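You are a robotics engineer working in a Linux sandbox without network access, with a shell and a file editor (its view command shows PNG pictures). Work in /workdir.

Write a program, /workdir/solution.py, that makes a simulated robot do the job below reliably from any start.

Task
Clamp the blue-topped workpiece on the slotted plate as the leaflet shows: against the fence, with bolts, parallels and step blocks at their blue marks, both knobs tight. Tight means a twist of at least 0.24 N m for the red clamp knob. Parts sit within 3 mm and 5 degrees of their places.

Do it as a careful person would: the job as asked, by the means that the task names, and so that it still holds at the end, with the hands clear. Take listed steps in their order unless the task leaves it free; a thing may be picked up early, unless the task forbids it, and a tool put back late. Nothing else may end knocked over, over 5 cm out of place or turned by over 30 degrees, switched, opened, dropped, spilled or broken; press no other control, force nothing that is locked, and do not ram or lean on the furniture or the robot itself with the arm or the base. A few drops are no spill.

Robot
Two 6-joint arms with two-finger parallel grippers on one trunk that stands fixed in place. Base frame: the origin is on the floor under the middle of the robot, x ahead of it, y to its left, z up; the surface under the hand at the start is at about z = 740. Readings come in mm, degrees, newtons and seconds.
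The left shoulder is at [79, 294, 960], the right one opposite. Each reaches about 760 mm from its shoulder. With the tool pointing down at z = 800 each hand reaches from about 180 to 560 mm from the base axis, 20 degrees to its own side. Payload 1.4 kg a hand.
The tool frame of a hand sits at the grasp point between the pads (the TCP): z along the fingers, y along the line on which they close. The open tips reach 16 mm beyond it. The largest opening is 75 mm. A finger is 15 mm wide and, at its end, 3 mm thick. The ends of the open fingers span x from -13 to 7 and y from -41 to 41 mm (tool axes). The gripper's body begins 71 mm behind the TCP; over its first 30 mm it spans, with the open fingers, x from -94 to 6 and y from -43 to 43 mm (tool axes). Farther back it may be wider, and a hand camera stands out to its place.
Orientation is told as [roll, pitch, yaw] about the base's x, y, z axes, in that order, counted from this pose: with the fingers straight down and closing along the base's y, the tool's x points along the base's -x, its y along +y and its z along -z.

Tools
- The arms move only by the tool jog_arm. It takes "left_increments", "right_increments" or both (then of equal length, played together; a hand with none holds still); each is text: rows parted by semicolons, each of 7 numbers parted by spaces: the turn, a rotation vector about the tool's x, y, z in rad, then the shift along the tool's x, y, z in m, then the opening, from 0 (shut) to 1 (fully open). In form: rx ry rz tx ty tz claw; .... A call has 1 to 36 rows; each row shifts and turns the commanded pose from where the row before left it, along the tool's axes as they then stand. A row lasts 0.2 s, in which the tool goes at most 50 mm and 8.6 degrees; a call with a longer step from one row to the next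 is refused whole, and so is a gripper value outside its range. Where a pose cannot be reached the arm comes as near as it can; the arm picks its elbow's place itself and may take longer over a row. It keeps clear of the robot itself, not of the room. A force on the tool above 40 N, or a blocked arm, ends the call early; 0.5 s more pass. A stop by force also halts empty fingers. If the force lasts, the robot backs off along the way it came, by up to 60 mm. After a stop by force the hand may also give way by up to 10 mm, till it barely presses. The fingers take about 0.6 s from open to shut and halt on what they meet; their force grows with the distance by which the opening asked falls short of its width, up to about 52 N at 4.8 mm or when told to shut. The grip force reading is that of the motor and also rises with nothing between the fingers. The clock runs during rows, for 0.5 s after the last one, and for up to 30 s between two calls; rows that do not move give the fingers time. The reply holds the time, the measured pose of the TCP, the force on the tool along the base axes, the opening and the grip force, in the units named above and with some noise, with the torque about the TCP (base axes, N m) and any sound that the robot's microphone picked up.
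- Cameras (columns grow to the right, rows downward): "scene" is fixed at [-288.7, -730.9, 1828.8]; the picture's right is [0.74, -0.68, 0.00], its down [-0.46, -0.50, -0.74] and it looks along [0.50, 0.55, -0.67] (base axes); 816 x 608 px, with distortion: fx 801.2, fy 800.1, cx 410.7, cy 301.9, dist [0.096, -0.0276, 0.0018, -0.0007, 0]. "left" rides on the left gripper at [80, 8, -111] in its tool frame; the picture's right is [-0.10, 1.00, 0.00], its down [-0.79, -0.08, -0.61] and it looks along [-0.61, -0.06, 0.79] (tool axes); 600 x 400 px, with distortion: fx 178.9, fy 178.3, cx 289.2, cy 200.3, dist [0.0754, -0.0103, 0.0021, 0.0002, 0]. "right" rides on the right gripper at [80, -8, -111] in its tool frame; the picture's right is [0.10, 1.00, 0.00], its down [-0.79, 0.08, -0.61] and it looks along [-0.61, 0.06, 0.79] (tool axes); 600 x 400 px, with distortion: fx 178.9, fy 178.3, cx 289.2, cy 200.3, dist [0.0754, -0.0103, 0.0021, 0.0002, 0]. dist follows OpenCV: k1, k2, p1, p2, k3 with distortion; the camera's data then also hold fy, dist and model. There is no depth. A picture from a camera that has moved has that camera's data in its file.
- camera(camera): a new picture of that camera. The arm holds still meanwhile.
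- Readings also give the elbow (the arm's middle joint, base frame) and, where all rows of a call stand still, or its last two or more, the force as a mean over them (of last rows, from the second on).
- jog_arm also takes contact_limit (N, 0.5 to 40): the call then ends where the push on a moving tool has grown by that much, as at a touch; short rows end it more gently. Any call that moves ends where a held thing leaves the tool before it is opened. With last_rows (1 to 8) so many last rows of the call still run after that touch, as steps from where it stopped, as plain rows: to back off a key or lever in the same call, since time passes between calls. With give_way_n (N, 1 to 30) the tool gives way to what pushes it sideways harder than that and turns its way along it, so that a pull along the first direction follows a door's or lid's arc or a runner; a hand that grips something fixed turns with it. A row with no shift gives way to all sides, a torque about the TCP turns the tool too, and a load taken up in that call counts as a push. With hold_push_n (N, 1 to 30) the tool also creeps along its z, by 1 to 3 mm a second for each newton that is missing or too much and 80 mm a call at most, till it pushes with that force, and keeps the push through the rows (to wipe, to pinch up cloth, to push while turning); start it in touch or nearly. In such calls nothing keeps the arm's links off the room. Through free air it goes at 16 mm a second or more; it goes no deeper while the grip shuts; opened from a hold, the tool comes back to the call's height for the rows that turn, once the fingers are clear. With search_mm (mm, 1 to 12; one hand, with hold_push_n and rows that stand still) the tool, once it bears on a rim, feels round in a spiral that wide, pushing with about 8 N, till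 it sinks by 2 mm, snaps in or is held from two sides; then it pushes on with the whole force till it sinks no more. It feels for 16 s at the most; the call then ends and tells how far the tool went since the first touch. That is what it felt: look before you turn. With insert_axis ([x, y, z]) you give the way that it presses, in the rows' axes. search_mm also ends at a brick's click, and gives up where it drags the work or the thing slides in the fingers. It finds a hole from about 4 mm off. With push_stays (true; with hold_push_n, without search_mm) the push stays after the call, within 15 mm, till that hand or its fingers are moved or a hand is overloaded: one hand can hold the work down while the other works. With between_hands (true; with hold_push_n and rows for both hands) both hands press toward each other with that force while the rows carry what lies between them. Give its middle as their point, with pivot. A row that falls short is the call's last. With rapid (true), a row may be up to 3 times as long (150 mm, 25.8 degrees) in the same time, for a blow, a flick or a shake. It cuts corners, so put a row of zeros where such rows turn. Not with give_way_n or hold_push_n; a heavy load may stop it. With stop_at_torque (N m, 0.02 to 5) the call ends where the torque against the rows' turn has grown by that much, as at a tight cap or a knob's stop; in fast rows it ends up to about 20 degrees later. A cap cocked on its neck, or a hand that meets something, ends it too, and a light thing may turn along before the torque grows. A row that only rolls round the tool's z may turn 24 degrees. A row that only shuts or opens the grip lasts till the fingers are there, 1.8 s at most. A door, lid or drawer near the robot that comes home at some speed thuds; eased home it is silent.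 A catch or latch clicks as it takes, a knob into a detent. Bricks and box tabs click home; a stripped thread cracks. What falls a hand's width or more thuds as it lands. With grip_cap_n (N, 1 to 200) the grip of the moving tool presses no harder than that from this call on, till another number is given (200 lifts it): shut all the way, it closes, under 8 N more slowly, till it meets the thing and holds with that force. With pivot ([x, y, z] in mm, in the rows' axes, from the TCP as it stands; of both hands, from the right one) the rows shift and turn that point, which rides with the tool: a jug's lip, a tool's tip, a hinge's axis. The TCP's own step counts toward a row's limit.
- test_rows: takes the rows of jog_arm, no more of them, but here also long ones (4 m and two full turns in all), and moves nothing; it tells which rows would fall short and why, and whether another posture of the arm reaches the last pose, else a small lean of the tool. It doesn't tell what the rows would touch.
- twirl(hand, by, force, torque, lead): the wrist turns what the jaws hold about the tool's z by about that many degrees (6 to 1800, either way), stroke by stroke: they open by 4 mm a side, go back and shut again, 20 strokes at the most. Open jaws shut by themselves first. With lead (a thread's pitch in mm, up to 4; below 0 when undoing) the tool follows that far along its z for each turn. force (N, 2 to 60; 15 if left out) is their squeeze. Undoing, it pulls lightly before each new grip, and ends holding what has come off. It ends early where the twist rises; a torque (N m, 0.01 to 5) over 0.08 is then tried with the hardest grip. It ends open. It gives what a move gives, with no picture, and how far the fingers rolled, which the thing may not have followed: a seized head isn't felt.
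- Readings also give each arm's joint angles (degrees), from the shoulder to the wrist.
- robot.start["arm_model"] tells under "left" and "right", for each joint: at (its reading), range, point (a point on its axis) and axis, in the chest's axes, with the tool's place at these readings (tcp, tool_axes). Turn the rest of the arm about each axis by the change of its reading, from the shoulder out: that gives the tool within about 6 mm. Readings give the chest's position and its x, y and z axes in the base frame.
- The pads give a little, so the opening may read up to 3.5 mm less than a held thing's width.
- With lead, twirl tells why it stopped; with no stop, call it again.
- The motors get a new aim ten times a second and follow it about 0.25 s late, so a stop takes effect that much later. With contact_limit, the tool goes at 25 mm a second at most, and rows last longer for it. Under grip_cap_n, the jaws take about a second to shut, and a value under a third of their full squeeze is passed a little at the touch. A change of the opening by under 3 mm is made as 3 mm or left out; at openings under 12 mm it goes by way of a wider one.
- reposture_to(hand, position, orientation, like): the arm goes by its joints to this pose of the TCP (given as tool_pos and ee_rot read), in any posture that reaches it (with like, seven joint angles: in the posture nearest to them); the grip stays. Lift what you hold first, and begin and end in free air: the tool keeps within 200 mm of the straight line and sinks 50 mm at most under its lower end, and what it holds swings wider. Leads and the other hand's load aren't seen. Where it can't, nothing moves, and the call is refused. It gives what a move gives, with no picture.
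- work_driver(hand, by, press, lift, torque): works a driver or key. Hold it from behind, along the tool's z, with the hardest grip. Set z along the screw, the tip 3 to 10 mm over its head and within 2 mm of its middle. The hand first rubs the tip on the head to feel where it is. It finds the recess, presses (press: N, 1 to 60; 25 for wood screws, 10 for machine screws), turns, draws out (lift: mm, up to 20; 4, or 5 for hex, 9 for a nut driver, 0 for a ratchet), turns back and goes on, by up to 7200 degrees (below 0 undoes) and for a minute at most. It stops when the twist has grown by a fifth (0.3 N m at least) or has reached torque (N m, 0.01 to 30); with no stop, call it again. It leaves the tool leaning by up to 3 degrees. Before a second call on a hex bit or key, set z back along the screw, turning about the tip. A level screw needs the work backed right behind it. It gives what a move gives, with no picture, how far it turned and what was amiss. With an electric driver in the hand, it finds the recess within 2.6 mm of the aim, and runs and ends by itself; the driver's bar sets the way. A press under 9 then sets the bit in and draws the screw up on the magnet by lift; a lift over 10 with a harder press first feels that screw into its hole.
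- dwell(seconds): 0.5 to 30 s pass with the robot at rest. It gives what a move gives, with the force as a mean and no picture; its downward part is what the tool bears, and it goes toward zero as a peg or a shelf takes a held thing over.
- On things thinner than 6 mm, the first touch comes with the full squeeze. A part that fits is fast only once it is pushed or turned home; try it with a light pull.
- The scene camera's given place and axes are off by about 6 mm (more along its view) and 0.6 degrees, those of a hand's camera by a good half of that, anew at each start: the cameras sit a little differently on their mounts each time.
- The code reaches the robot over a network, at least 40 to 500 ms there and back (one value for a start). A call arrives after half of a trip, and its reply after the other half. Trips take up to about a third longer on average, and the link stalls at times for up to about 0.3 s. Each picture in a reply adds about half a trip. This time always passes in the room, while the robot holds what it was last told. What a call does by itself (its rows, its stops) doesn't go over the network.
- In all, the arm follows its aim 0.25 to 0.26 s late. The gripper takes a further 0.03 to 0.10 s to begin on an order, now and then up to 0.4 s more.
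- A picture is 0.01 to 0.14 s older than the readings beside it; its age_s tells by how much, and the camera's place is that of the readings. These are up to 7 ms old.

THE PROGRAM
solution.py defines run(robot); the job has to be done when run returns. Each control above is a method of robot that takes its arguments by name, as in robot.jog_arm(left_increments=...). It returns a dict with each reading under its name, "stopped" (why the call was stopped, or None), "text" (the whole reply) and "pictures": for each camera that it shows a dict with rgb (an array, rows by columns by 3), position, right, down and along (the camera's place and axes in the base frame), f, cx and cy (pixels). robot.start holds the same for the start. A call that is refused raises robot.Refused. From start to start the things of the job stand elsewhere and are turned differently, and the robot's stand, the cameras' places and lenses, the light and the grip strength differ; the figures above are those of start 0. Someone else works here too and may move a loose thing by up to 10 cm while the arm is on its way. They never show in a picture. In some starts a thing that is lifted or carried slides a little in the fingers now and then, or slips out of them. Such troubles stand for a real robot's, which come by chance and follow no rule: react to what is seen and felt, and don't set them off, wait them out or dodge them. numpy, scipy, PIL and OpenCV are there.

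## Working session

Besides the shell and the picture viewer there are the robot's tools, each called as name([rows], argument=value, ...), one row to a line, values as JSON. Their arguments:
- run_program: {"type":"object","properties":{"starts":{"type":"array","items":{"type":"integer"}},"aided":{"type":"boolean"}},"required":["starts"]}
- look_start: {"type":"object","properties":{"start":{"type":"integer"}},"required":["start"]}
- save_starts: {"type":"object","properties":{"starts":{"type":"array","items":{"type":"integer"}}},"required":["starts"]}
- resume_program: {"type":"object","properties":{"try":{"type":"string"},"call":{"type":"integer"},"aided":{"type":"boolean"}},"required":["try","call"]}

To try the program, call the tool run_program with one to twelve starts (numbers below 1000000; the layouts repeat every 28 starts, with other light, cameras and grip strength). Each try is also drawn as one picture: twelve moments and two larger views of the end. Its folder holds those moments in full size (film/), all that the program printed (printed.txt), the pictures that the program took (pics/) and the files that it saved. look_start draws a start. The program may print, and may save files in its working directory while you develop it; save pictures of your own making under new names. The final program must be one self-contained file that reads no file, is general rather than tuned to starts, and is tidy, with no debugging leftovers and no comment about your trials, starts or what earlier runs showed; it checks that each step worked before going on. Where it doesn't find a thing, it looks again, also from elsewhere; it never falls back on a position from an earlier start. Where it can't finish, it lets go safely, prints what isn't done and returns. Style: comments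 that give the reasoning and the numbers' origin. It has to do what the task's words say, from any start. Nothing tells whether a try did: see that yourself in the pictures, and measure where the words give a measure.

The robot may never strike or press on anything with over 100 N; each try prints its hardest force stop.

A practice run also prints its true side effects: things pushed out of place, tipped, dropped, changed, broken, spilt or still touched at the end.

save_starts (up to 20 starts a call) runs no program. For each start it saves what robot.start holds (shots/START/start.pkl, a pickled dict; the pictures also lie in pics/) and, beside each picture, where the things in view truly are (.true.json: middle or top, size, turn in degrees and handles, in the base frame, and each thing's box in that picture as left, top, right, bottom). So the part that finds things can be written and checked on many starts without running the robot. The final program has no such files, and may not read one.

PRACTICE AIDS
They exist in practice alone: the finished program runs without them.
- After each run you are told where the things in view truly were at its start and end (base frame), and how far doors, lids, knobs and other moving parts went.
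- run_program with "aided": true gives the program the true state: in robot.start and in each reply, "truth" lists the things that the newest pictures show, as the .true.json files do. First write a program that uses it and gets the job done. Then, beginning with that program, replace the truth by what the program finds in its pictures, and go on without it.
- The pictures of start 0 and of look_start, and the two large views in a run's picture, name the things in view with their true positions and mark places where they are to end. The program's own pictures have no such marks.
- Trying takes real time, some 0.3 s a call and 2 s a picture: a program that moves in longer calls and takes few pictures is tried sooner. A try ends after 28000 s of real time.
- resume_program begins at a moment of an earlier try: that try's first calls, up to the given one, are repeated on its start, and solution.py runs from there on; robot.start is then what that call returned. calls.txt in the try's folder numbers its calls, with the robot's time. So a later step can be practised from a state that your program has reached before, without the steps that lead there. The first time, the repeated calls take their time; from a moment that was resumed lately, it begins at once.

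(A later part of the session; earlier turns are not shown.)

```bash
cd /workdir && ls && wc -l src/* && ls runs | tail -30
```

```text
build.py
cal1.py
cal2.py
cal3.py
dbg.txt
dev.py
drift.py
drift2.py
ds.py
ed.py
exp
fin.py
fing1.py
geo.py
holds.py
kin.py
lib0.py
mis.sh
mont.py
pics
plot.py
ql.py
rect.py
resume.py
runs
shots
sl.sh
solution.py
src
start0
sv.py
t_a.py
t_alias.py
t_asg.py
t_asg2.py
t_beam.py
t_bolt.py
t_close.py
t_crowd.py
t_edge.py
t_edge2.py
t_ent.py
t_find.py
t_fing.py
t_fing2.py
t_fric.py
t_inplace.py
t_insp.py
t_knob.py
t_load.py
t_loose.py
t_one.py
t_org.py
t_plan.py
t_rests.py
t_rev.py
t_shows.py
t_slide.py
t_state.py
tab.py
td.py
tmp
tv.py
vis0.py
   124 src/10_geometry.py
   126 src/20_solids.py
    97 src/30_models.py
   275 src/35_parts.py
   167 src/40_vision.py
   292 src/45_finder.py
   328 src/50_arm.py
   121 src/60_bench.py
   202 src/70_rig.py
   174 src/75_scout.py
   184 src/80_planner.py
   301 src/85_handler.py
   102 src/87_winder.py
   268 src/90_job.py
  2761 total
039_start81
039_start82
040_start58
040_start60
040_start68
040_start76
041_start100
041_start103
041_start104
041_start107
041_start109
041_start110
041_start87
041_start88
041_start89
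041_start90
041_start93
041_start96
042_start110
042_start118
042_start121
042_start128
042_start130
042_start131
042_start132
042_start135
042_start137
042_start138
042_start93
042_start96
```

```bash
cd /workdir && cat src/85_handler.py
```

```text
# ---------------------------------------------------------------- handling parts

def in_slot(kind, pose):
    """Whether a bolt's head is under the lips of the middle slot."""
    return (kind is BOLT and pose is not None and pose[Z, Z] > 0.95
            and (abs(pose[:3, 3] - [0, 0, SLOT_FLOOR]) < [8, LAND_END + 10, 6]).all())


class Handler:
    """Takes parts up and sets them down, and checks each move in the hand's camera."""

    PAD_MIDDLE = np.array([0, 0, 8.0])
    HELD = 0.2  # the share of its outline that a held part shows at least
    # Where a part catches on a rim, it is tried at these offsets (mm) along and across the
    # camera's line of sight; along it, the picture tells least.
    OFFSETS = [(0, 0), (0, 0), (1, 0), (-1, 0), (0, 0.8), (0, -0.8), (2, 0), (-2, 0)]

    def __init__(self, rig, scout):
        self.rig, self.scout, self.bench = rig, scout, rig.bench

    def track(self, thing, arm, sideways=2.0, height=0.3):
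        """Renew a thing's pose from where the hand is; Mishap if it has gone."""
        view, kind = self.rig.snap(arm), thing.kind
        sighting = Sighting([view], kind, thing.pose, flat_doubt(thing.pose, sideways, 2, height),
                            self.bench.solids([thing]))
        if sighting.fit.count < 15:
            return  # it is out of sight, so the fingers will have to tell
        # A part scores 0.6 even in a poor picture, and bare table next to nothing.
        if sighting.contrast + sighting.fit.support < max(0.55 - 0.1 * len(thing.not_at), 0.3):
            thing.not_at.append(thing.pose)
            # At first it has most likely been moved; after that, the view may be to blame.
            raise (arm.fail if thing.not_at[1:] else Mishap)(f"a {kind.name} is not where it was expected")
        thing.pose = thing.last_known = sighting.pose

    def fit_load(self, arm, view, slide, sideways):
        """Fit the load in a picture. Its weight may have drawn it down by about `slide`."""
        down = np.r_[-arm.tool[Z, :3] * [1, 0, 1], 0, 0, 0]
        spread = np.c_[np.diag([sideways, 0.4, 0.5, 1, 1 + slide / 4, 1.5]), slide * down]
        pad = shift(*self.PAD_MIDDLE)
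        basis = jacobian(lambda x: pad @ twist(spread @ x) @ inv(pad) @ arm.hold, np.zeros(7))
        return Fit([view], arm.load.kind.solid, arm.tool @ arm.hold, basis, self.bench.solids())

    def see_load(self, arm, fresh=False):
        """Check how the load sits in the fingers; returns whether it has slid.

        One picture tells little about depth, so a hold that still fits is left as it is.
        """
        view, kind = self.rig.snap(arm), arm.load.kind
        fit, loose = self.fit_load(arm, view, 0, 0.7), self.fit_load(arm, view, 3, 2 if fresh else 0.7)
        if loose.support * loose.count > 1.12 * fit.support * fit.count + 4:
            fit = loose
        if fit.support < self.HELD:
            raise Mishap(f"a {kind.name} does not sit in the fingers as it should")
        gap = untwist(inv(arm.tool @ arm.hold) @ fit.pose)
        slid = gap @ fit.information @ gap > 25
        if fresh or slid:
            arm.hold = inv(arm.tool) @ fit.pose
        return slid

    def feel_load(self, arm, pose, doubt):
        """The load bears on what would carry it at `pose`. With its height known to within
        `doubt`, one picture tells its place, and so the hold, much better."""
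        kind, view = arm.load.kind, self.rig.snap(arm)
        guess = arm.tool @ arm.hold
        error = kind.solid.lowest(pose) - kind.solid.lowest(guess)
        error -= np.clip(error, -doubt, doubt)
        # The error lies mostly along the line of sight, unless that is nearly level.
        sight = unit(kind.middle(guess) - view.eye)
        guess = shift(*error * sight[:2] * sight[Z] / max(sight[Z] ** 2, 0.25), error) @ guess
        fit = Fit([view], kind.solid, guess, flat_doubt(guess, 1.5, 1, 0.15, 0.4), self.bench.solids())
        if fit.support > self.HELD:
            arm.hold = inv(arm.tool) @ fit.pose

    def headroom(self, arm, tool, relief):
        """How far the hand and its load must rise from `tool` to clear all that lies round."""
        heights = np.arange(20, 90, 5)
        tools = raised(tool, heights)
        clear = self.rig.room(arm, relief, tools, 8) >= 12
        reach = np.isfinite(comfort(arm.joints(tools), 2))
        return heights[reach & clear].min(initial=heights[reach].max(initial=35))

    def opening_for(self, thing, tool, width):
        """The opening that leaves the fingers most room, inside and outside."""
        skin = apply(inv(tool) @ thing.pose, thing.kind.skin)
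        width = 2 * abs(skin[on_finger(skin, 1), Y]).max(initial=width / 2)
        openings = np.minimum(width + np.array([6, 8, 10, 13, 16]), MAX_OPENING)
        outside = self.bench.relief([thing]).hand_room(np.repeat(tool[None], 5, 0), openings, 0.3)
        return openings[np.minimum(outside + 1, (openings - width) / 2).argmax()]

    def straddle(self, thing, move):
        """Bring the open fingers down on both sides of a thing; returns the tool's aim."""
        arm, kind = move.arm, thing.kind
        grasp = inv(thing.pose) @ move.start @ inv(move.hold)  # the tool's pose in the part's frame
        tool = thing.pose @ grasp
        arm.grip(self.opening_for(thing, tool, move.width))
        height = self.headroom(arm, tool, self.bench.relief(floor=CRUISE))
        self.rig.travel(arm, arm.joints(raised(tool, height)))
        self.track(thing, arm)
        # The last look is taken with the fingertips just above the part.
        tip = apply(tool, np.array([[0, 0, FINGER_TIP]]))[0, Z]
        above = np.clip(apply(thing.pose, kind.solid.corners)[:, Z].max() + 6 - tip, 10, height)
        arm.line(raised(thing.pose @ grasp, above), 8)
        self.track(thing, arm)
        tool = thing.pose @ grasp
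        sideways = np.clip((arm.opening - move.width) / 6, 0.7, 1.3)
        arm.settle(raised(tool, above), [sideways, sideways, 3, 1.5, 1.5, 1.5], self.PAD_MIDDLE)
        arm.line(raised(tool, 1), 5, free=False)
        slack = np.array([1.2, 1.2, 0.7, 1.5, 1.5, 1.5]) + stretch(arm.q) * np.array([0.6, 0.6, 1.5, 0, 0, 0])
        arm.settle(tool, slack, self.PAD_MIDDLE)
        if (short := -arm.miss(tool, self.PAD_MIDDLE)[Z]) > 2:
            arm.sink(self.PAD_MIDDLE, short - 2, 2)
        if arm.miss(tool, self.PAD_MIDDLE)[Z] < -2.5:
            raise arm.fail(f"the fingers did not get down round a {kind.name}")
        return tool

    def close(self, thing, move):
        move.arm.grip(0)
        if not -4.5 < move.arm.opening - move.width < 2.5:
            raise move.arm.fail(f"the fingers missed a {thing.kind.name}")

    def grasp(self, thing, move):
        arm, tool = move.arm, self.straddle(thing, move)
        # Closing squares the part to the pads and centres it; along them it stays where it was.
        slip = untwist(inv(arm.tool) @ tool) * [1, 0, 1, 0, 1, 0]
        self.close(thing, move)
        arm.load, arm.hold, arm.width = thing, twist(slip) @ move.hold, move.width
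        thing.pose = None

    def lift(self, arm):
        """Go up until the hand and its load are clear: straight, if the arm can."""
        height = self.headroom(arm, arm.tool, self.bench.relief(floor=CRUISE))
        if joint_room(arm.joints(raised(arm.tool, np.linspace(0, height, 6)))).min() > 0.5:
            arm.line(raised(arm.tool, height), 7, free=False)
        else:
            arm.sink(self.PAD_MIDDLE, -height, 0)

    def carry(self, arm, pose):
        """Bring the load to a clear height over a pose."""
        for _ in range(3):
            tool = pose @ inv(arm.hold)
            if np.isinf(comfort(arm.joints(tool), 2)):
                raise Mishap(f"the {arm.name} arm cannot bring a {arm.load.kind.name} there")
            self.rig.travel(arm, arm.joints(raised(tool, self.headroom(arm, tool, self.bench.relief()))))
            if not self.see_load(arm):
                break
        if self.bench.relief().hand_room((pose @ inv(arm.hold))[None], arm.opening + 6, -0.5) < 0:
            raise Mishap(f"a {arm.load.kind.name} has slid too far in the fingers")

    def height(self, arm, pose):
        """How far the load is above a pose."""
        return (arm.tool @ arm.hold - pose)[Z, 3]

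    def approach(self, arm, pose, least, most, slack=0.4, lean=1.0):
        """Line the load up above a pose, then let it sink to between `least` and `most` below it.

        A plain move ends up to 3 mm off, so it aims higher than the trims, which must not let
        the load touch either.
        """
        arm.line(arm.up_the_arc(pose @ inv(arm.hold), arm.hold[:3, 3], 6), 6)
        if (height := self.height(arm, pose)) < 2.5:
            arm.sink(arm.hold[:3, 3], height - 2.5, -2)
        for leeway in (1, 1.4, 1.8):
            self.see_load(arm)
            point, tool = arm.hold[:3, 3], pose @ inv(arm.hold)
            hover, sideways = arm.up_the_arc(tool, point, 4.3), leeway * slack
            if arm.settle(hover, [sideways, sideways, 2.2, lean, lean, leeway], point, on_arc=True):
                break
        arm.sink(point, self.height(arm, pose) + least, most - least)

    def push(self, arm, pose):
        """Press the load straight towards a pose; returns by how much it stays short.

        The arm is so soft that 10 mm make only 2 N sideways and 5 N downward.
        """
        tool = pose @ inv(arm.hold)
        arm.line(tool, 3, free=False)
        return arm.miss(tool, arm.hold[:3, 3])[:3]

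    def insert(self, arm, mouth, depth):
        """Lower the load by `depth` into its hole or onto its bolt, which it meets at `mouth`."""
        self.carry(arm, mouth)
        sight = unit(arm.tool @ arm.model.mount()[:, 2] * [1, 1, 0, 0])[:3]
        for offset in np.array(self.OFFSETS) @ [sight, np.cross([0, 0, 1], sight)]:
            pose = shift(*offset) @ mouth
            self.approach(arm, pose, 1.5, 3.5)
            # Sinking on aslant would jam it; now that it is guided, a straight push will do.
            self.push(arm, raised(pose, -8))
            if self.height(arm, pose) < -2:
                self.push(arm, raised(pose, -depth - 4))
                if self.height(arm, pose) < -0.6 * depth:
                    return
            self.feel_load(arm, mouth, 1)
        raise arm.fail(f"a {arm.load.kind.name} would not go in")

    def lower(self, arm, pose):
        """Press the load lightly down to a pose, and check that it has got there."""
        for press in (3, 7):
            self.push(arm, raised(pose, -press))
            if self.height(arm, pose) < 3:
                return
        raise arm.fail(f"a {arm.load.kind.name} does not go all the way down")

    def touch_down(self, arm, pose, slack):
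        """Stand the load, which is above it, on a flat support; returns how far off it lands."""
        self.approach(arm, pose, -1, 4, slack, 1.8)
        if self.height(arm, pose) > 4.5:  # all it might meet is 9 mm high or more
            raise arm.fail(f"a {arm.load.kind.name} met something before it was down")
        self.feel_load(arm, pose, 0)
        return norm((arm.tool @ arm.hold - pose)[:2, 3])

    def put(self, arm, pose):
        """Stand the load at a pose, lifting it again as long as it lands too far off."""
        for allowed in (0.9, 1.1, 1.3, 1.5):
            if self.touch_down(arm, pose, 0.5) < allowed:
                return

    def let_go(self, arm, pose):
        """Let go of the load, which then rests at about `pose`, and lift the hand off it."""
        arm.relax()
        thing = arm.load
        thing.pose = arm.tool @ arm.hold
        arm.grip(self.opening_for(thing, arm.tool, arm.width))
        arm.load = None
        thing.pose = thing.last_known = shift(*(thing.pose - pose)[:2, 3]) @ pose
        self.lift(arm)

    def release(self, arm, pose):
        """Let go of the load and see where it has come to rest."""
        thing = arm.load
        self.let_go(arm, pose)
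        self.track(thing, arm, 1.5, 0.15)

    def fetch(self, thing, target):
        """Take a thing in a grasp that suits the stop that `target()` makes; returns the move."""
        for _ in range(6):
            self.scout.locate(thing)
            stop = target()
            move = plan(self.rig, thing, stop)
            self.grasp(thing, move)
            self.lift(move.arm)
            self.see_load(move.arm, fresh=True)
            if move.target is stop:
                return move
            self.carry(move.arm, move.end)
            self.touch_down(move.arm, move.end, 1.5)
            level = thing.kind.levelled(move.end)[0]
            self.release(move.arm, raised(level, TABLE - thing.kind.solid.lowest(level)))
        raise Mishap(f"a {thing.kind.name} could not be brought into a fit grasp")

    def set_aside(self, arm):
        """Put the load down on a free spot of the table, however it sits in the fingers."""
        thing, relief = arm.load, self.bench.relief()
        self.lift(arm)
        spots = table_spots(self.rig, thing.kind, arm.tool[:3, 3])
        poses = np.array([shift(*spot) @ turn(Z, heading) @ rest @ same for spot in spots
                          for heading in range(0, 360, 30) for rest in thing.kind.rests
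                          for same in thing.kind.symmetry])
        tools = poses @ inv(arm.hold)
        cost = comfort(arm.joints(tools)) + 6 * tools[:, Z, Z] - poses[:, Z, Z]
        best = np.argsort(cost)[:min(60, np.isfinite(cost).sum())]
        if not len(best):
            raise Mishap(f"there is nowhere to put a {thing.kind.name} down")
        # If it has slid up between the fingers, it must be let go just above the table.
        gaps = np.arange(0, 40, 2)
        room = np.array([relief.hand_room(raised(tools[best], gap), arm.opening + 6) for gap in gaps])
        lowest = np.where(room.max(0) > 1, gaps[(room > 1).argmax(0)], 99)
        choice = (cost[best] + lowest).argmin()
        tool = raised(tools[best[choice]], lowest[choice])
        self.rig.travel(arm, arm.joints(raised(tool, self.headroom(arm, tool, relief))))
        self.rig.snap(arm)
        arm.line(raised(tool, -1), 5, free=False)
        self.let_go(arm, poses[best[choice]])

    def recover(self):
        """After a mishap: empty the hands safely and take them clear."""
        for arm in self.rig.arms:
            if arm.load:
                arm.grip(0)
                pose = arm.tool @ arm.hold
                if arm.opening < 2.5:
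                    arm.load.pose = arm.load.last_known = pose  # the search begins where it fell
                    arm.load = None
                elif in_slot(arm.load.kind, pose):
                    self.let_go(arm, pose)
                else:
                    self.set_aside(arm)
            elif arm.claw == 0:
                arm.grip(arm.opening + 10)
            if abs(arm.q - PARKED).max() > 10:
                self.lift(arm)

    def withdraw(self):
        """End with empty hands, well clear of the work."""
        for _ in range(3):
            with contextlib.suppress(Mishap):
                self.recover()
                for arm in self.rig.arms:
                    self.rig.travel(arm, PARKED)
                return
```

```bash
cd /workdir && cat src/50_arm.py src/70_rig.py
```

```text
# ---------------------------------------------------------------- where a hand truly is

def gravity_load(q):
    """Rough torques (N m) that the arm's weight puts on shoulder, elbow and wrist."""
    upper, lower, hand = np.moveaxis(np.radians(np.cumsum(q[..., 1:4], -1)), -1, 0)
    wrist = 1.8 * np.sin(hand)
    elbow = wrist + 5.4 * np.sin(lower - 0.24)
    return np.stack([elbow + 9.3 * np.sin(upper), elbow, wrist], -1)


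def friction(q):
    """By how many degrees each joint trails its command; most of all the loaded shoulder."""
    return np.array([0.2, 0.35 + 0.045 * abs(gravity_load(q)[0]), 0.4, 0.28, 0.43, 0.37])


class Calibration:
    """Kalman filter for the difference between an arm's readings and its true pose.

    Every picture that shows the plate or the fingers refines it. What the model leaves
    unexplained goes into a local term, which fades as the joints move on.
    """

    BASE, OFFSET, CAMERA = slice(0, 6), slice(6, 12), slice(12, 18)
    SAG, LASH, LOCAL = slice(18, 21), slice(21, 27), slice(27, 33)
    LOCAL_SPREAD = np.array([0.07, 0.07, 0.07, 0.12, 0.12, 0.12])
    FLOOR = np.diag([0.1, 0.1, 0.1, 0.03, 0.03, 0.03]) ** 2  # no picture is trusted beyond this
    ROUGH_PLATE = shift(430, 0, 740 - TABLE)

    def __init__(self, side):
        self.side = side
        self.state = np.zeros(33)
        self.state[self.SAG] = 0.05, 0.02, 0.25
        self.state[self.LASH] = -0.12, 0, 0, 0, -0.05, 0
        self.covariance = np.diag(np.r_[
            200, 200, 10, 0.3, 0.3, 3,
            0.3, 1.5, 1.5, 3, 3, 3,
            2, 2, 4.5, 0.3, 0.3, 0.3,
            0.03, 0.05, 0.15,
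            0.08, 0.02, 0.02, 0.03, 0.05, 0.05,
            self.LOCAL_SPREAD] ** 2)

    def base(self, state=None):
        return twist((self.state if state is None else state)[self.BASE]) @ inv(self.ROUGH_PLATE)

    def mount(self, state=None):
        state = self.state if state is None else state
        return CAMERA_MOUNT[self.side] @ twist(state[self.CAMERA])

    def error(self, q, play, state):
        sag = np.zeros(np.shape(q))
        sag[..., 1:4] = state[self.SAG] * gravity_load(q)
        return state[self.OFFSET] + state[self.LOCAL] + state[self.LASH] * play + sag

    def tool(self, q, play=0, state=None):
        state = self.state if state is None else state
        return self.base(state) @ forward(q + self.error(q, play, state), self.side)

    def joints(self, tool, play=0):
        """The readings at which the tool truly is at the given pose or poses."""
        true = backward(inv(self.base()) @ tool, self.side)
        return true - self.error(true - self.error(true, play, self.state), play, self.state)

    def fade(self, travel):
        keep = np.ones(len(self.state))
        keep[self.LOCAL] = np.exp(-travel / 80)
        self.state *= keep
        self.covariance *= np.outer(keep, keep)
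        fresh = (1 - keep[self.LOCAL] ** 2) * self.LOCAL_SPREAD ** 2
        self.covariance[self.LOCAL, self.LOCAL] += np.diag(fresh)

    def doubt(self, predict):
        """One-sigma twists of a predicted pose, as the columns of a matrix."""
        slope = jacobian(predict, self.state)
        return np.linalg.cholesky(slope @ self.covariance @ slope.T + self.FLOOR)

    def absorb(self, predict, pose, information):
        """Take in a measured pose; `predict` gives that pose for any state."""
        noise = inv(information + 1e-4 * np.eye(6)) + self.FLOOR
        state = self.state
        for _ in range(3):
            slope = jacobian(predict, state)
            gain = self.covariance @ slope.T @ inv(slope @ self.covariance @ slope.T + noise)
            miss = untwist(inv(predict(state)) @ pose) + slope @ (state - self.state)
            state = self.state + gain @ miss
        self.state = state
        self.covariance = self.covariance - gain @ slope @ self.covariance
        self.covariance = (self.covariance + self.covariance.T) / 2


# ---------------------------------------------------------------- driving an arm

class Mishap(Exception):
    """A step did not go as planned; the message tells how."""


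class Arm:
    """Drives one arm in joint space, making up for the friction in its joints.

    A joint stays put until its command leads by its `friction`, and then moves in jerks of a
    few tenths of a degree. So moves add that lead, and `settle` trims what is left.
    """

    FROM_REST = np.array([0.9, 1.1, 0.9, 0.8, 0.75, 0.7])  # the share of it that a trim needs
    JERK = 0.1
    MOST_BIAS = np.array([1, 2, 2, 3, 3, 1.5])  # a step block held far out bends a joint so far
    # The elbow is no use for trimming: near full reach it turns far for little effect.
    SUBSETS = grid([0, 1], [0, 1], [0], [0, 1], [0, 1], [0, 1])[1:].astype(bool)
    SHOULDER_LIFT = 1  # the joint that moves a hand most nearly up and down

    def __init__(self, robot, name):
        self.robot, self.name = robot, name
        self.side = 1 if name == "left" else -1
        self.model = Calibration(self.side)
        self.q, self.play = None, np.zeros(6)
        self.read(robot.start)
        self.command = self.q.copy()
        self.lead = np.zeros(6)  # from -1 to 1: which way each joint's friction is taken up
        self.bias = np.zeros(6)  # what the command needs besides, mostly for weight
        self.claw = min(self.opening / MAX_OPENING, 1.0)
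        self.load, self.hold = None, None  # the thing in the fingers and its pose there
        self.width = 0.0  # its width; the pads give, so the opening reads less
        self.brown = np.zeros(3)  # the table's colour in this hand's camera
        self.failures = []  # the joint angles at which something has gone wrong

    def read(self, reply):
        self.reply = reply
        self.opening = reply[self.name + "_grip_width"]
        # The joint angles are rounded to 0.1 degrees; the tool's pose tells them more finely.
        q = np.delete(reply[self.name + "_joint angles"], 2)
        pose = shift(*reply[self.name + "_tool_pos"])
        pose[:3, :3] = Rotation.from_euler("xyz", reply[self.name + "_ee_rot"], True).as_matrix()
        self.note(q, pose @ FINGERS_DOWN, 30)

    def note(self, q, pose, trust):
        """Take new joint angles, drawn towards a pose of the tool; the more, the less `trust`."""
        weight = np.array([10, 10, 10, 18, 18, 18])
        slope = jacobian(lambda x: forward(x, self.side), q) * weight[:, None]
        miss = untwist(inv(forward(q, self.side)) @ pose) * weight
        q = q + np.linalg.solve(slope.T @ slope + trust ** 2 * np.eye(6), slope.T @ miss)
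        if self.q is not None:
            self.model.fade(abs(q - self.q).sum())
            self.play = (self.play + (q - self.q) / 0.15).clip(-1, 1)
        self.q = q

    def fail(self, message):
        """A mishap that the present posture may be to blame for."""
        self.failures.append(self.q)
        return Mishap(message)

    def distrust(self, q):
        """A cost for postures like those that have failed before."""
        return sum(2.5 * np.exp(-(abs(np.nan_to_num(q) - bad).max(-1) / 15) ** 2) for bad in self.failures)

    @property
    def tool(self):
        return self.model.tool(self.q, self.play)

    @property
    def shoulder(self):
        return apply(self.model.base(), SHOULDER[None] * [1, self.side, 1])[0]

    def joints(self, tool):
        return self.model.joints(tool, self.play)

    def steps(self, path):
        poses = forward(np.array(path), self.side)
        return untwist(inv(poses[:-1]) @ poses[1:])

    def send(self, commands):
        """Play rows of joint commands."""
        path = [self.command]
        for command, step in zip(commands, self.steps([self.command, *commands])):
            # A row may go 50 mm and 8.6 degrees.
            parts = int(max(norm(step[:3]) / 46, norm(step[3:]) / 8)) + 1
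            path += list(np.linspace(path[-1], command, parts + 1)[1:])
        for first in range(1, len(path), 36):
            chunk = path[first:first + 36]
            steps = self.steps([self.command, *chunk])
            rows = [[*np.radians(step[3:]), *step[:3] / 1000, self.claw] for step in steps]
            text = "; ".join(" ".join(f"{number:.8f}" for number in row) for row in rows)
            try:
                self.read(self.robot.jog_arm(**{self.name + "_increments": text}))
            except self.robot.Refused as refusal:
                raise Mishap(f"a move of the {self.name} arm was refused") from refusal
            self.command = np.array(chunk[-1])
            if self.reply["stopped"] or "out of reach" in self.reply["text"]:
                raise self.halt(f"the {self.name} arm was stopped ({self.reply['stopped'] or 'out of reach'})")

    def synchronise(self):
        """Tell the robot its commanded pose outright; as a sum of rows it creeps by millimetres."""
        pose = forward(self.command, self.side)
        angles = Rotation.from_matrix((pose @ FINGERS_DOWN)[:3, :3]).as_euler("xyz", True)
        with contextlib.suppress(self.robot.Refused):
            self.read(self.robot.reposture_to(
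                hand=self.name, position=pose[:3, 3].tolist(), orientation=angles.tolist(),
                like=np.insert(self.command, 2, 0).tolist()))

    def halt(self, message):
        """After a move that ended early, start afresh from where the arm is."""
        self.command, self.lead, self.bias = self.q.copy(), np.zeros(6), np.zeros(6)
        self.synchronise()
        return self.fail(message)

    def rows(self, waypoints, step):
        """Joint commands through the waypoints, at most `step` mm or step / 5 degrees a row."""
        path = [self.q]
        for goal in waypoints:
            start = path[-1]
            moves = self.steps(np.linspace(start, goal, 9))
            size = max(norm(moves[:, :3], axis=1).max(), 5 * norm(moves[:, 3:], axis=1).max())
            path += list(np.linspace(start, goal, int(8 * size / step) + 2)[1:])
        commands = []
        for before, after in zip(path, path[1:]):
            self.lead = (self.lead + (after - before) / 0.15).clip(-1, 1)
            commands.append(after + self.bias + self.lead * friction(after))
        return commands

    def follow(self, waypoints, step=30, free=True):
        """Go through joint waypoints. Moves in free air also teach the bias."""
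        commands = self.rows(waypoints, step)
        self.send(commands + commands[-1:])
        if free:
            if norm(self.steps([self.q, waypoints[-1]]) * [1, 1, 1, 5, 5, 5]) > 40:
                raise self.halt(f"the {self.name} arm fell short of its aim")
            self.bias = (self.bias + 0.7 * (waypoints[-1] - self.q)).clip(-self.MOST_BIAS, self.MOST_BIAS)

    def line(self, goal, step=12, free=True):
        """Go straight to a tool pose."""
        start = self.tool
        move = untwist(inv(start) @ goal)
        shares = np.linspace(0, 1, int(norm(move * [1, 1, 1, 3, 3, 3]) / 12) + 2)[1:]
        path = self.joints(np.array([start @ twist(move * share) for share in shares]))
        if joint_room(path).min() < 0:
            raise Mishap(f"a pose is out of the {self.name} arm's reach")
        self.follow(path, step, free)

    def miss(self, goal, point):
        """Shift of a point of the tool, and turn, that would bring the tool to `goal`."""
        now = self.tool
        turned = untwist(goal @ inv(now))[3:]
        return np.r_[apply(goal, point[None])[0] - apply(now, point[None])[0], turned]

    def slope(self, point, q):
        """Shift of a point of the tool, and turn, for a degree of each joint; in the columns."""
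        axes = np.kron(np.eye(2), self.model.tool(q)[:3, :3])
        return axes @ jacobian(lambda x: self.model.tool(x) @ shift(*point), q)

    def settle(self, goal, slack, point, on_arc=False):
        """Trim the joints until a point of the tool is within `slack` (a twist) of the goal.

        Each joint that is moved adds a jerk's worth of scatter, so the fewest and gentlest
        joints that can take up the error are used, and the slack grows from trim to trim. With
        `on_arc`, the sideways error is counted from the arc that `sink` will follow. Returns
        whether the tool was there already.
        """
        slope, across = self.slope(point, self.q), np.eye(6)
        if on_arc:
            across[:, Z] = -slope[:, self.SHOULDER_LIFT] / slope[Z, self.SHOULDER_LIFT]
        across /= np.array(slack)[:, None]
        slope = across @ slope
        for trims in range(10):
            miss = across @ self.miss(goal, point)
            options = []
            for used in self.SUBSETS:
                change = np.zeros(6)
                few = slope[:, used]
                change[used] = np.linalg.solve(few.T @ few + np.eye(used.sum()), few.T @ miss)
                scatter = (few ** 2).sum() * self.JERK ** 2
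                options.append((((miss - slope @ change) ** 2).sum() + scatter, change))
            left, change = min(options, key=lambda option: option[0])
            if abs(miss).max() < 1 + 0.07 * trims or left > 0.85 * miss @ miss:
                return trims == 0
            change = change.clip(-2, 2).round(3)
            lead = np.where(change == 0, self.lead, np.sign(change))
            aim = self.command + 0.85 * change + (lead - self.lead) * self.FROM_REST * friction(self.q)
            self.lead = lead
            self.send([aim, aim])
            if (abs(aim - self.q - self.bias) > friction(self.q) + 1.5).any():
                self.relax()  # something holds the hand back; trims would only wind the arm up
                break
        return False

    def relax(self):
        """Stop pressing, so that the hand does not spring when it comes free."""
        self.lead = np.zeros(6)
        self.send([self.q + self.bias])

    def up_the_arc(self, tool, point, height):
        """The pose from which `sink` lowers a point of the tool by `height`, to the pose `tool`."""
        q = self.joints(tool)
        q[self.SHOULDER_LIFT] += height / self.slope(point, q)[Z, self.SHOULDER_LIFT]
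        return self.model.tool(q, self.play)

    def sink(self, point, distance, spare):
        """Lower a point of the tool by `distance` at least, aiming `spare` further; or raise it.

        Only one joint turns. The way is a little aslant, but the other joints, eased of their
        lead, stay stuck, so no jerk leads off it. If it ends short, some more lead tells a touch
        from a stuck joint.
        """
        def height():
            return self.tool[Z] @ np.r_[point, 1]

        joint, way, level = self.SHOULDER_LIFT, np.sign(distance + spare), height() - distance
        per_mm = -1 / self.slope(point, self.q)[Z, joint]
        aim = self.command - self.lead * self.FROM_REST * friction(self.q)
        aim[joint] = (self.q + self.bias + way * friction(self.q))[joint] + per_mm * (distance + spare)
        self.lead = way * np.eye(6)[joint]
        self.send([*np.linspace(self.command, aim, int(abs(distance + spare) / 2) + 3)[1:], aim])
        for _ in range(2):
            if way * (height() - level) > 0:
                self.send([self.command + 0.3 * self.lead] * 2)

    def grip(self, opening):
        """Set the fingers' opening and give them time to get there."""
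        self.claw = float(np.clip(opening / MAX_OPENING, 0, 1))
        self.send([self.command] * 2)

    def picture(self):
        """A new picture. It comes without readings, but its camera's place tells the joints."""
        picture = self.robot.camera(camera=self.name)["pictures"][self.name]
        pose = shift(*picture["position"])
        axes = np.c_[picture["right"], picture["down"], picture["along"]]
        pose[:3, :3] = Rotation.from_matrix(axes).as_matrix()
        self.note(self.q, pose @ inv(CAMERA_MOUNT[self.side]), 2)
        return picture


# ---------------------------------------------------------------- looking and getting about

PARKED = np.array([-35.0, 0.0, 100.0, 75.0, 90.0, -30.0])  # out to the arm's own side
CRUISE = TABLE + 46  # above any part that someone may have put in the way


def hand_poses(headings, tilts):
    """Tool orientations with level closing axis: turned about z, then the fingers tipped forward."""
    pairs = grid(headings, tilts)
    return turn(Z, pairs[:, 0]) @ FINGERS_DOWN @ turn(Y, -pairs[:, 1]), pairs


def body_room(q):
    """By how many mm the hand stays out of the robot's guard round its beam and its shoulder,
    and its camera away from the upper arm."""
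    tool = forward(q, 1)
    balls = apply(tool, GUARD_BALLS[:, :3])
    beam = norm((balls[..., ::2] - [140, 850]).clip(0), axis=-1)
    post = norm((balls - SHOULDER + [0, 0, 60]).clip([-np.inf, -np.inf, 0]), axis=-1) - 60
    upper_arm = shift(*SHOULDER) @ turn(Z, -q[..., 0]) @ shift(SHOULDER_OFFSET) @ turn(Y, q[..., 1])
    camera = (inv(upper_arm) @ tool @ CAMERA_MOUNT[1])[..., :3, 3]
    camera[..., Z] -= camera[..., Z].clip(-60, UPPER_ARM)
    return np.minimum((np.minimum(beam, post) - GUARD_BALLS[:, 3]).min(-1), norm(camera, axis=-1) - 95)


def comfort(q, slack=0):
    """A cost that grows near the joints' limits; infinite where the arm has no room to trim,
    is nearly straight, or comes too close to the robot itself."""
    room = np.minimum(joint_room(q), np.nan_to_num(q[..., 2], nan=0) - 25)
    cost, sound = np.full(room.shape, np.inf), room > 3 - slack
    cost[sound] = np.where(body_room(q[sound]) > -slack, 8 / np.maximum(room[sound], 3), np.inf)
    return cost


def stretch(q):
    """From 0 to 1, how nearly straight the arm is; then it jerks by 3 mm instead of 1."""
    return ramp(np.nan_to_num(q[..., 2]), 55, 35)


def joint_path(waypoints):
    """Points about two degrees apart on the straight joint moves through the waypoints."""
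    return np.vstack([np.linspace(a, b, int(abs(b - a).max() / 2) + 2)
                      for a, b in zip(waypoints, waypoints[1:])])


class Rig:
    """The two arms with their cameras, and the bench as far as it is known."""

    def __init__(self, robot):
        self.arms = [Arm(robot, "left"), Arm(robot, "right")]
        self.bench = Bench()

    def other(self, arm):
        return self.arms[arm is self.arms[0]]

    def snap(self, arm, search=False):
        """Take a picture and, where it shows enough of the plate, calibrate the arm by it."""
        picture, model = arm.picture(), arm.model

        def plate_in_camera(state):
            return inv(model.tool(arm.q, arm.play, state) @ model.mount(state))

        def view():
            blockers = hand_blockers(arm.tool, arm.width + 0.4 if arm.load else arm.opening)
            return View(picture, inv(plate_in_camera(model.state)), blockers, arm.brown)

        others = self.bench.solids()[1:]
        if arm.load:
            others.append((arm.load.kind.solid, arm.tool @ arm.hold))
        first = view()
        if search:
            loose = np.diag([6, 6, 10, 3, 3, 2.0])
            fit = best_fit([first], PLATE_MARKS, plate_guesses(first), loose)
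            fit = Fit([first], PLATE_MARKS, fit.pose, loose)
        else:
            fit = Fit([first], PLATE_MARKS, np.eye(4), 1.5 * model.doubt(plate_in_camera), others)
        locked = fit.count > 150 and fit.support > 0.5
        if locked:
            model.absorb(plate_in_camera, inv(first.pose) @ fit.pose, fit.information)
        result = view()
        result.locked, result.plate = locked, fit
        return result

    def see_fingers(self, arm):
        """Find how the camera sits on its mount, from the fingers' outline."""
        model = arm.model

        def hand_in_camera(state):
            return inv(model.mount(state))

        view = View(arm.picture(), model.mount())
        basis = 1.5 * model.doubt(hand_in_camera)
        fit = Fit([view], finger_marks(arm.opening), np.eye(4), basis)
        if fit.support > 0.5:
            model.absorb(hand_in_camera, inv(view.pose) @ fit.pose, fit.information)

    def calibrate(self, arm):
        """Find the plate, then learn the arm's errors from views of it all round."""
        self.other(arm).follow([PARKED], 34)
        for x, y in ((330, 130), (300, 40), (380, 200), (260, 130)):
            arm.follow([backward(shift(x, arm.side * y, 965) @ FINGERS_DOWN, arm.side)], 34)
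            arm.synchronise()
            for opening in (25, MAX_OPENING):
                arm.grip(opening)
                self.see_fingers(arm)
            if self.snap(arm, search=True).locked:
                break
        else:
            raise Mishap("the slotted plate was not found")
        self.bench.fixtures[BEAM] = arm.model.base()
        views = []
        for heading, tilt, distance in ((0, 20, 270), (-25, 35, 250), (-60, 20, 230),
                                        (35, 15, 220), (-20, 50, 200)):
            for view in self.look(arm, (0, 0, 0), distance, heading=heading * arm.side, tilt=tilt):
                views.append(view if view.locked else self.snap(arm, search=True))
        self.bench.fixtures[BEAM] = arm.model.base()
        arm.brown[:] = table_brown(views)

    def room(self, arm, relief, tools, headroom):
        """Sideways room of the hand and its load."""
        room = relief.hand_room(tools, arm.opening, headroom)
        if arm.load:
            room = np.minimum(room, relief.room(apply(tools @ arm.hold, arm.load.kind.skin), headroom))
        return room

    def rise(self, arm, q, height):
        """Waypoints from q upward; aslant where the arm cannot go straight up."""
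        tool = arm.model.tool(q)
        inward = unit((arm.shoulder - tool[:3, 3]) * [1, 1, 0])
        for slant in (0, 0.4, -0.4, 0.9, -0.9):
            offsets = np.outer(np.linspace(0, height, height // 25 + 2), slant * inward + [0, 0, 1])
            path = arm.joints(np.array([shift(*offset) @ tool for offset in offsets[1:]]))
            if np.isfinite(comfort(path, 2)).all():
                return list(path)
        return []

    def route(self, arm, goal):
        """The lowest way to the joint angles `goal` that has room, or else the roomiest."""
        relief, options = self.bench.relief(floor=CRUISE), []
        between = np.r_[(arm.q[0] + goal[0]) / 2, 10, 95, 70, 90, (arm.q[5] + goal[5]) / 2]
        for height, detour in [(h, []) for h in (0, 20, 45, 75, 110, 160)] + [(75, [between])]:
            up, down = ([q, *self.rise(arm, q, height)] if height else [q] for q in (arm.q, goal))
            path = joint_path([up[-1], *detour, down[-1]])
            room = self.room(arm, relief, arm.model.tool(path), 7)
            # Each end has been judged by itself, so only the way between them counts.
            away = np.minimum(abs(path - arm.q).max(1), abs(path - goal).max(1)) > 1.5
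            faults = (room[away] < 5).sum() + 3 * np.isinf(comfort(path[away], 3)).sum()
            options.append((faults, [*up[1:], *detour, *down[::-1]]))
            if not faults:
                break
        return min(options, key=lambda option: option[0])[1]

    def travel(self, arm, goal):
        """Go to the joint angles `goal`, with the other arm out of the way."""
        if goal is not PARKED and abs(self.other(arm).q - PARKED).max() > 10:
            self.travel(self.other(arm), PARKED)
        arm.follow(self.route(arm, goal), 34)
        arm.synchronise()

    def viewpoint(self, arm, point, distance, radius=40, heading=None, tilt=0, avoid=()):
        """Joint angles from which the camera sees `point` clear of the fingers, or None.

        The line of sight is about `tilt` from the vertical, and unlike those of the views in
        `avoid`.
        """
        poses, pairs = hand_poses(np.arange(-180, 180, 15), np.arange(-30, 61, 10))
        # Between the picture's upper edge and the fingertips there are 44 degrees of free sight.
        half = min(np.degrees(np.arctan(radius / distance)), 21)
        down = np.tan(np.radians(np.linspace(half - 5, 35 - half, 3)))
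        rays = unit(np.array([(-x, y, 1) for x in down for y in (-0.45, 0, 0.45)]))
        mount = arm.model.mount()[:3, 3]
        tools = np.repeat(poses, len(rays), 0)
        pairs, rays = np.repeat(pairs, len(rays), 0), np.tile(rays, (len(poses), 1))
        sight = np.einsum("nij,nj->ni", tools[:, :3, :3], rays)
        tools[:, :3, 3] = point - distance * sight - tools[:, :3, :3] @ mount
        q = arm.joints(tools)
        cost = comfort(q) + arm.distrust(q) + abs(np.nan_to_num(q) - arm.q).max(1) / 120 + abs(rays[:, 1])
        cost += abs(np.degrees(np.arccos(-sight[:, 2].clip(-1, 1))) - tilt) / 15
        if heading is not None:
            cost += abs((pairs[:, 0] - heading + 180) % 360 - 180) / 20
        for view in avoid:
            cost += 4 * np.exp(-(norm(sight - unit(point - view.eye), axis=1) / 0.5) ** 2)
        for solid, pose in self.bench.fixtures.items():
            eyes = apply(inv(pose), point - distance * sight)
            middle, front = apply(inv(pose), point + [[0, 0, 5], [-radius / 2, 0, 5]])
            cost[solid.hides(eyes, middle)] += np.inf if solid is BEAM else 2
            cost[solid.hides(eyes, front)] += 4 if solid is BEAM else 2
        best = np.argsort(cost)[:min(300, np.isfinite(cost).sum())]
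        best = best[self.room(arm, self.bench.relief(floor=CRUISE), tools[best], 10) >= 12]
        return q[best[0]] if len(best) else None

    def look(self, arm, point, distance, **wishes):
        """A list with one view of the point; it is empty where the arm has no view of it."""
        for extra in (0, 30, 70, 130):
            q = self.viewpoint(arm, np.array(point, float), distance + extra, **wishes)
            if q is not None:
                with contextlib.suppress(Mishap):  # an arm that is stopped tries from farther off
                    self.travel(arm, q)
                    return [self.snap(arm)]
        return []
```

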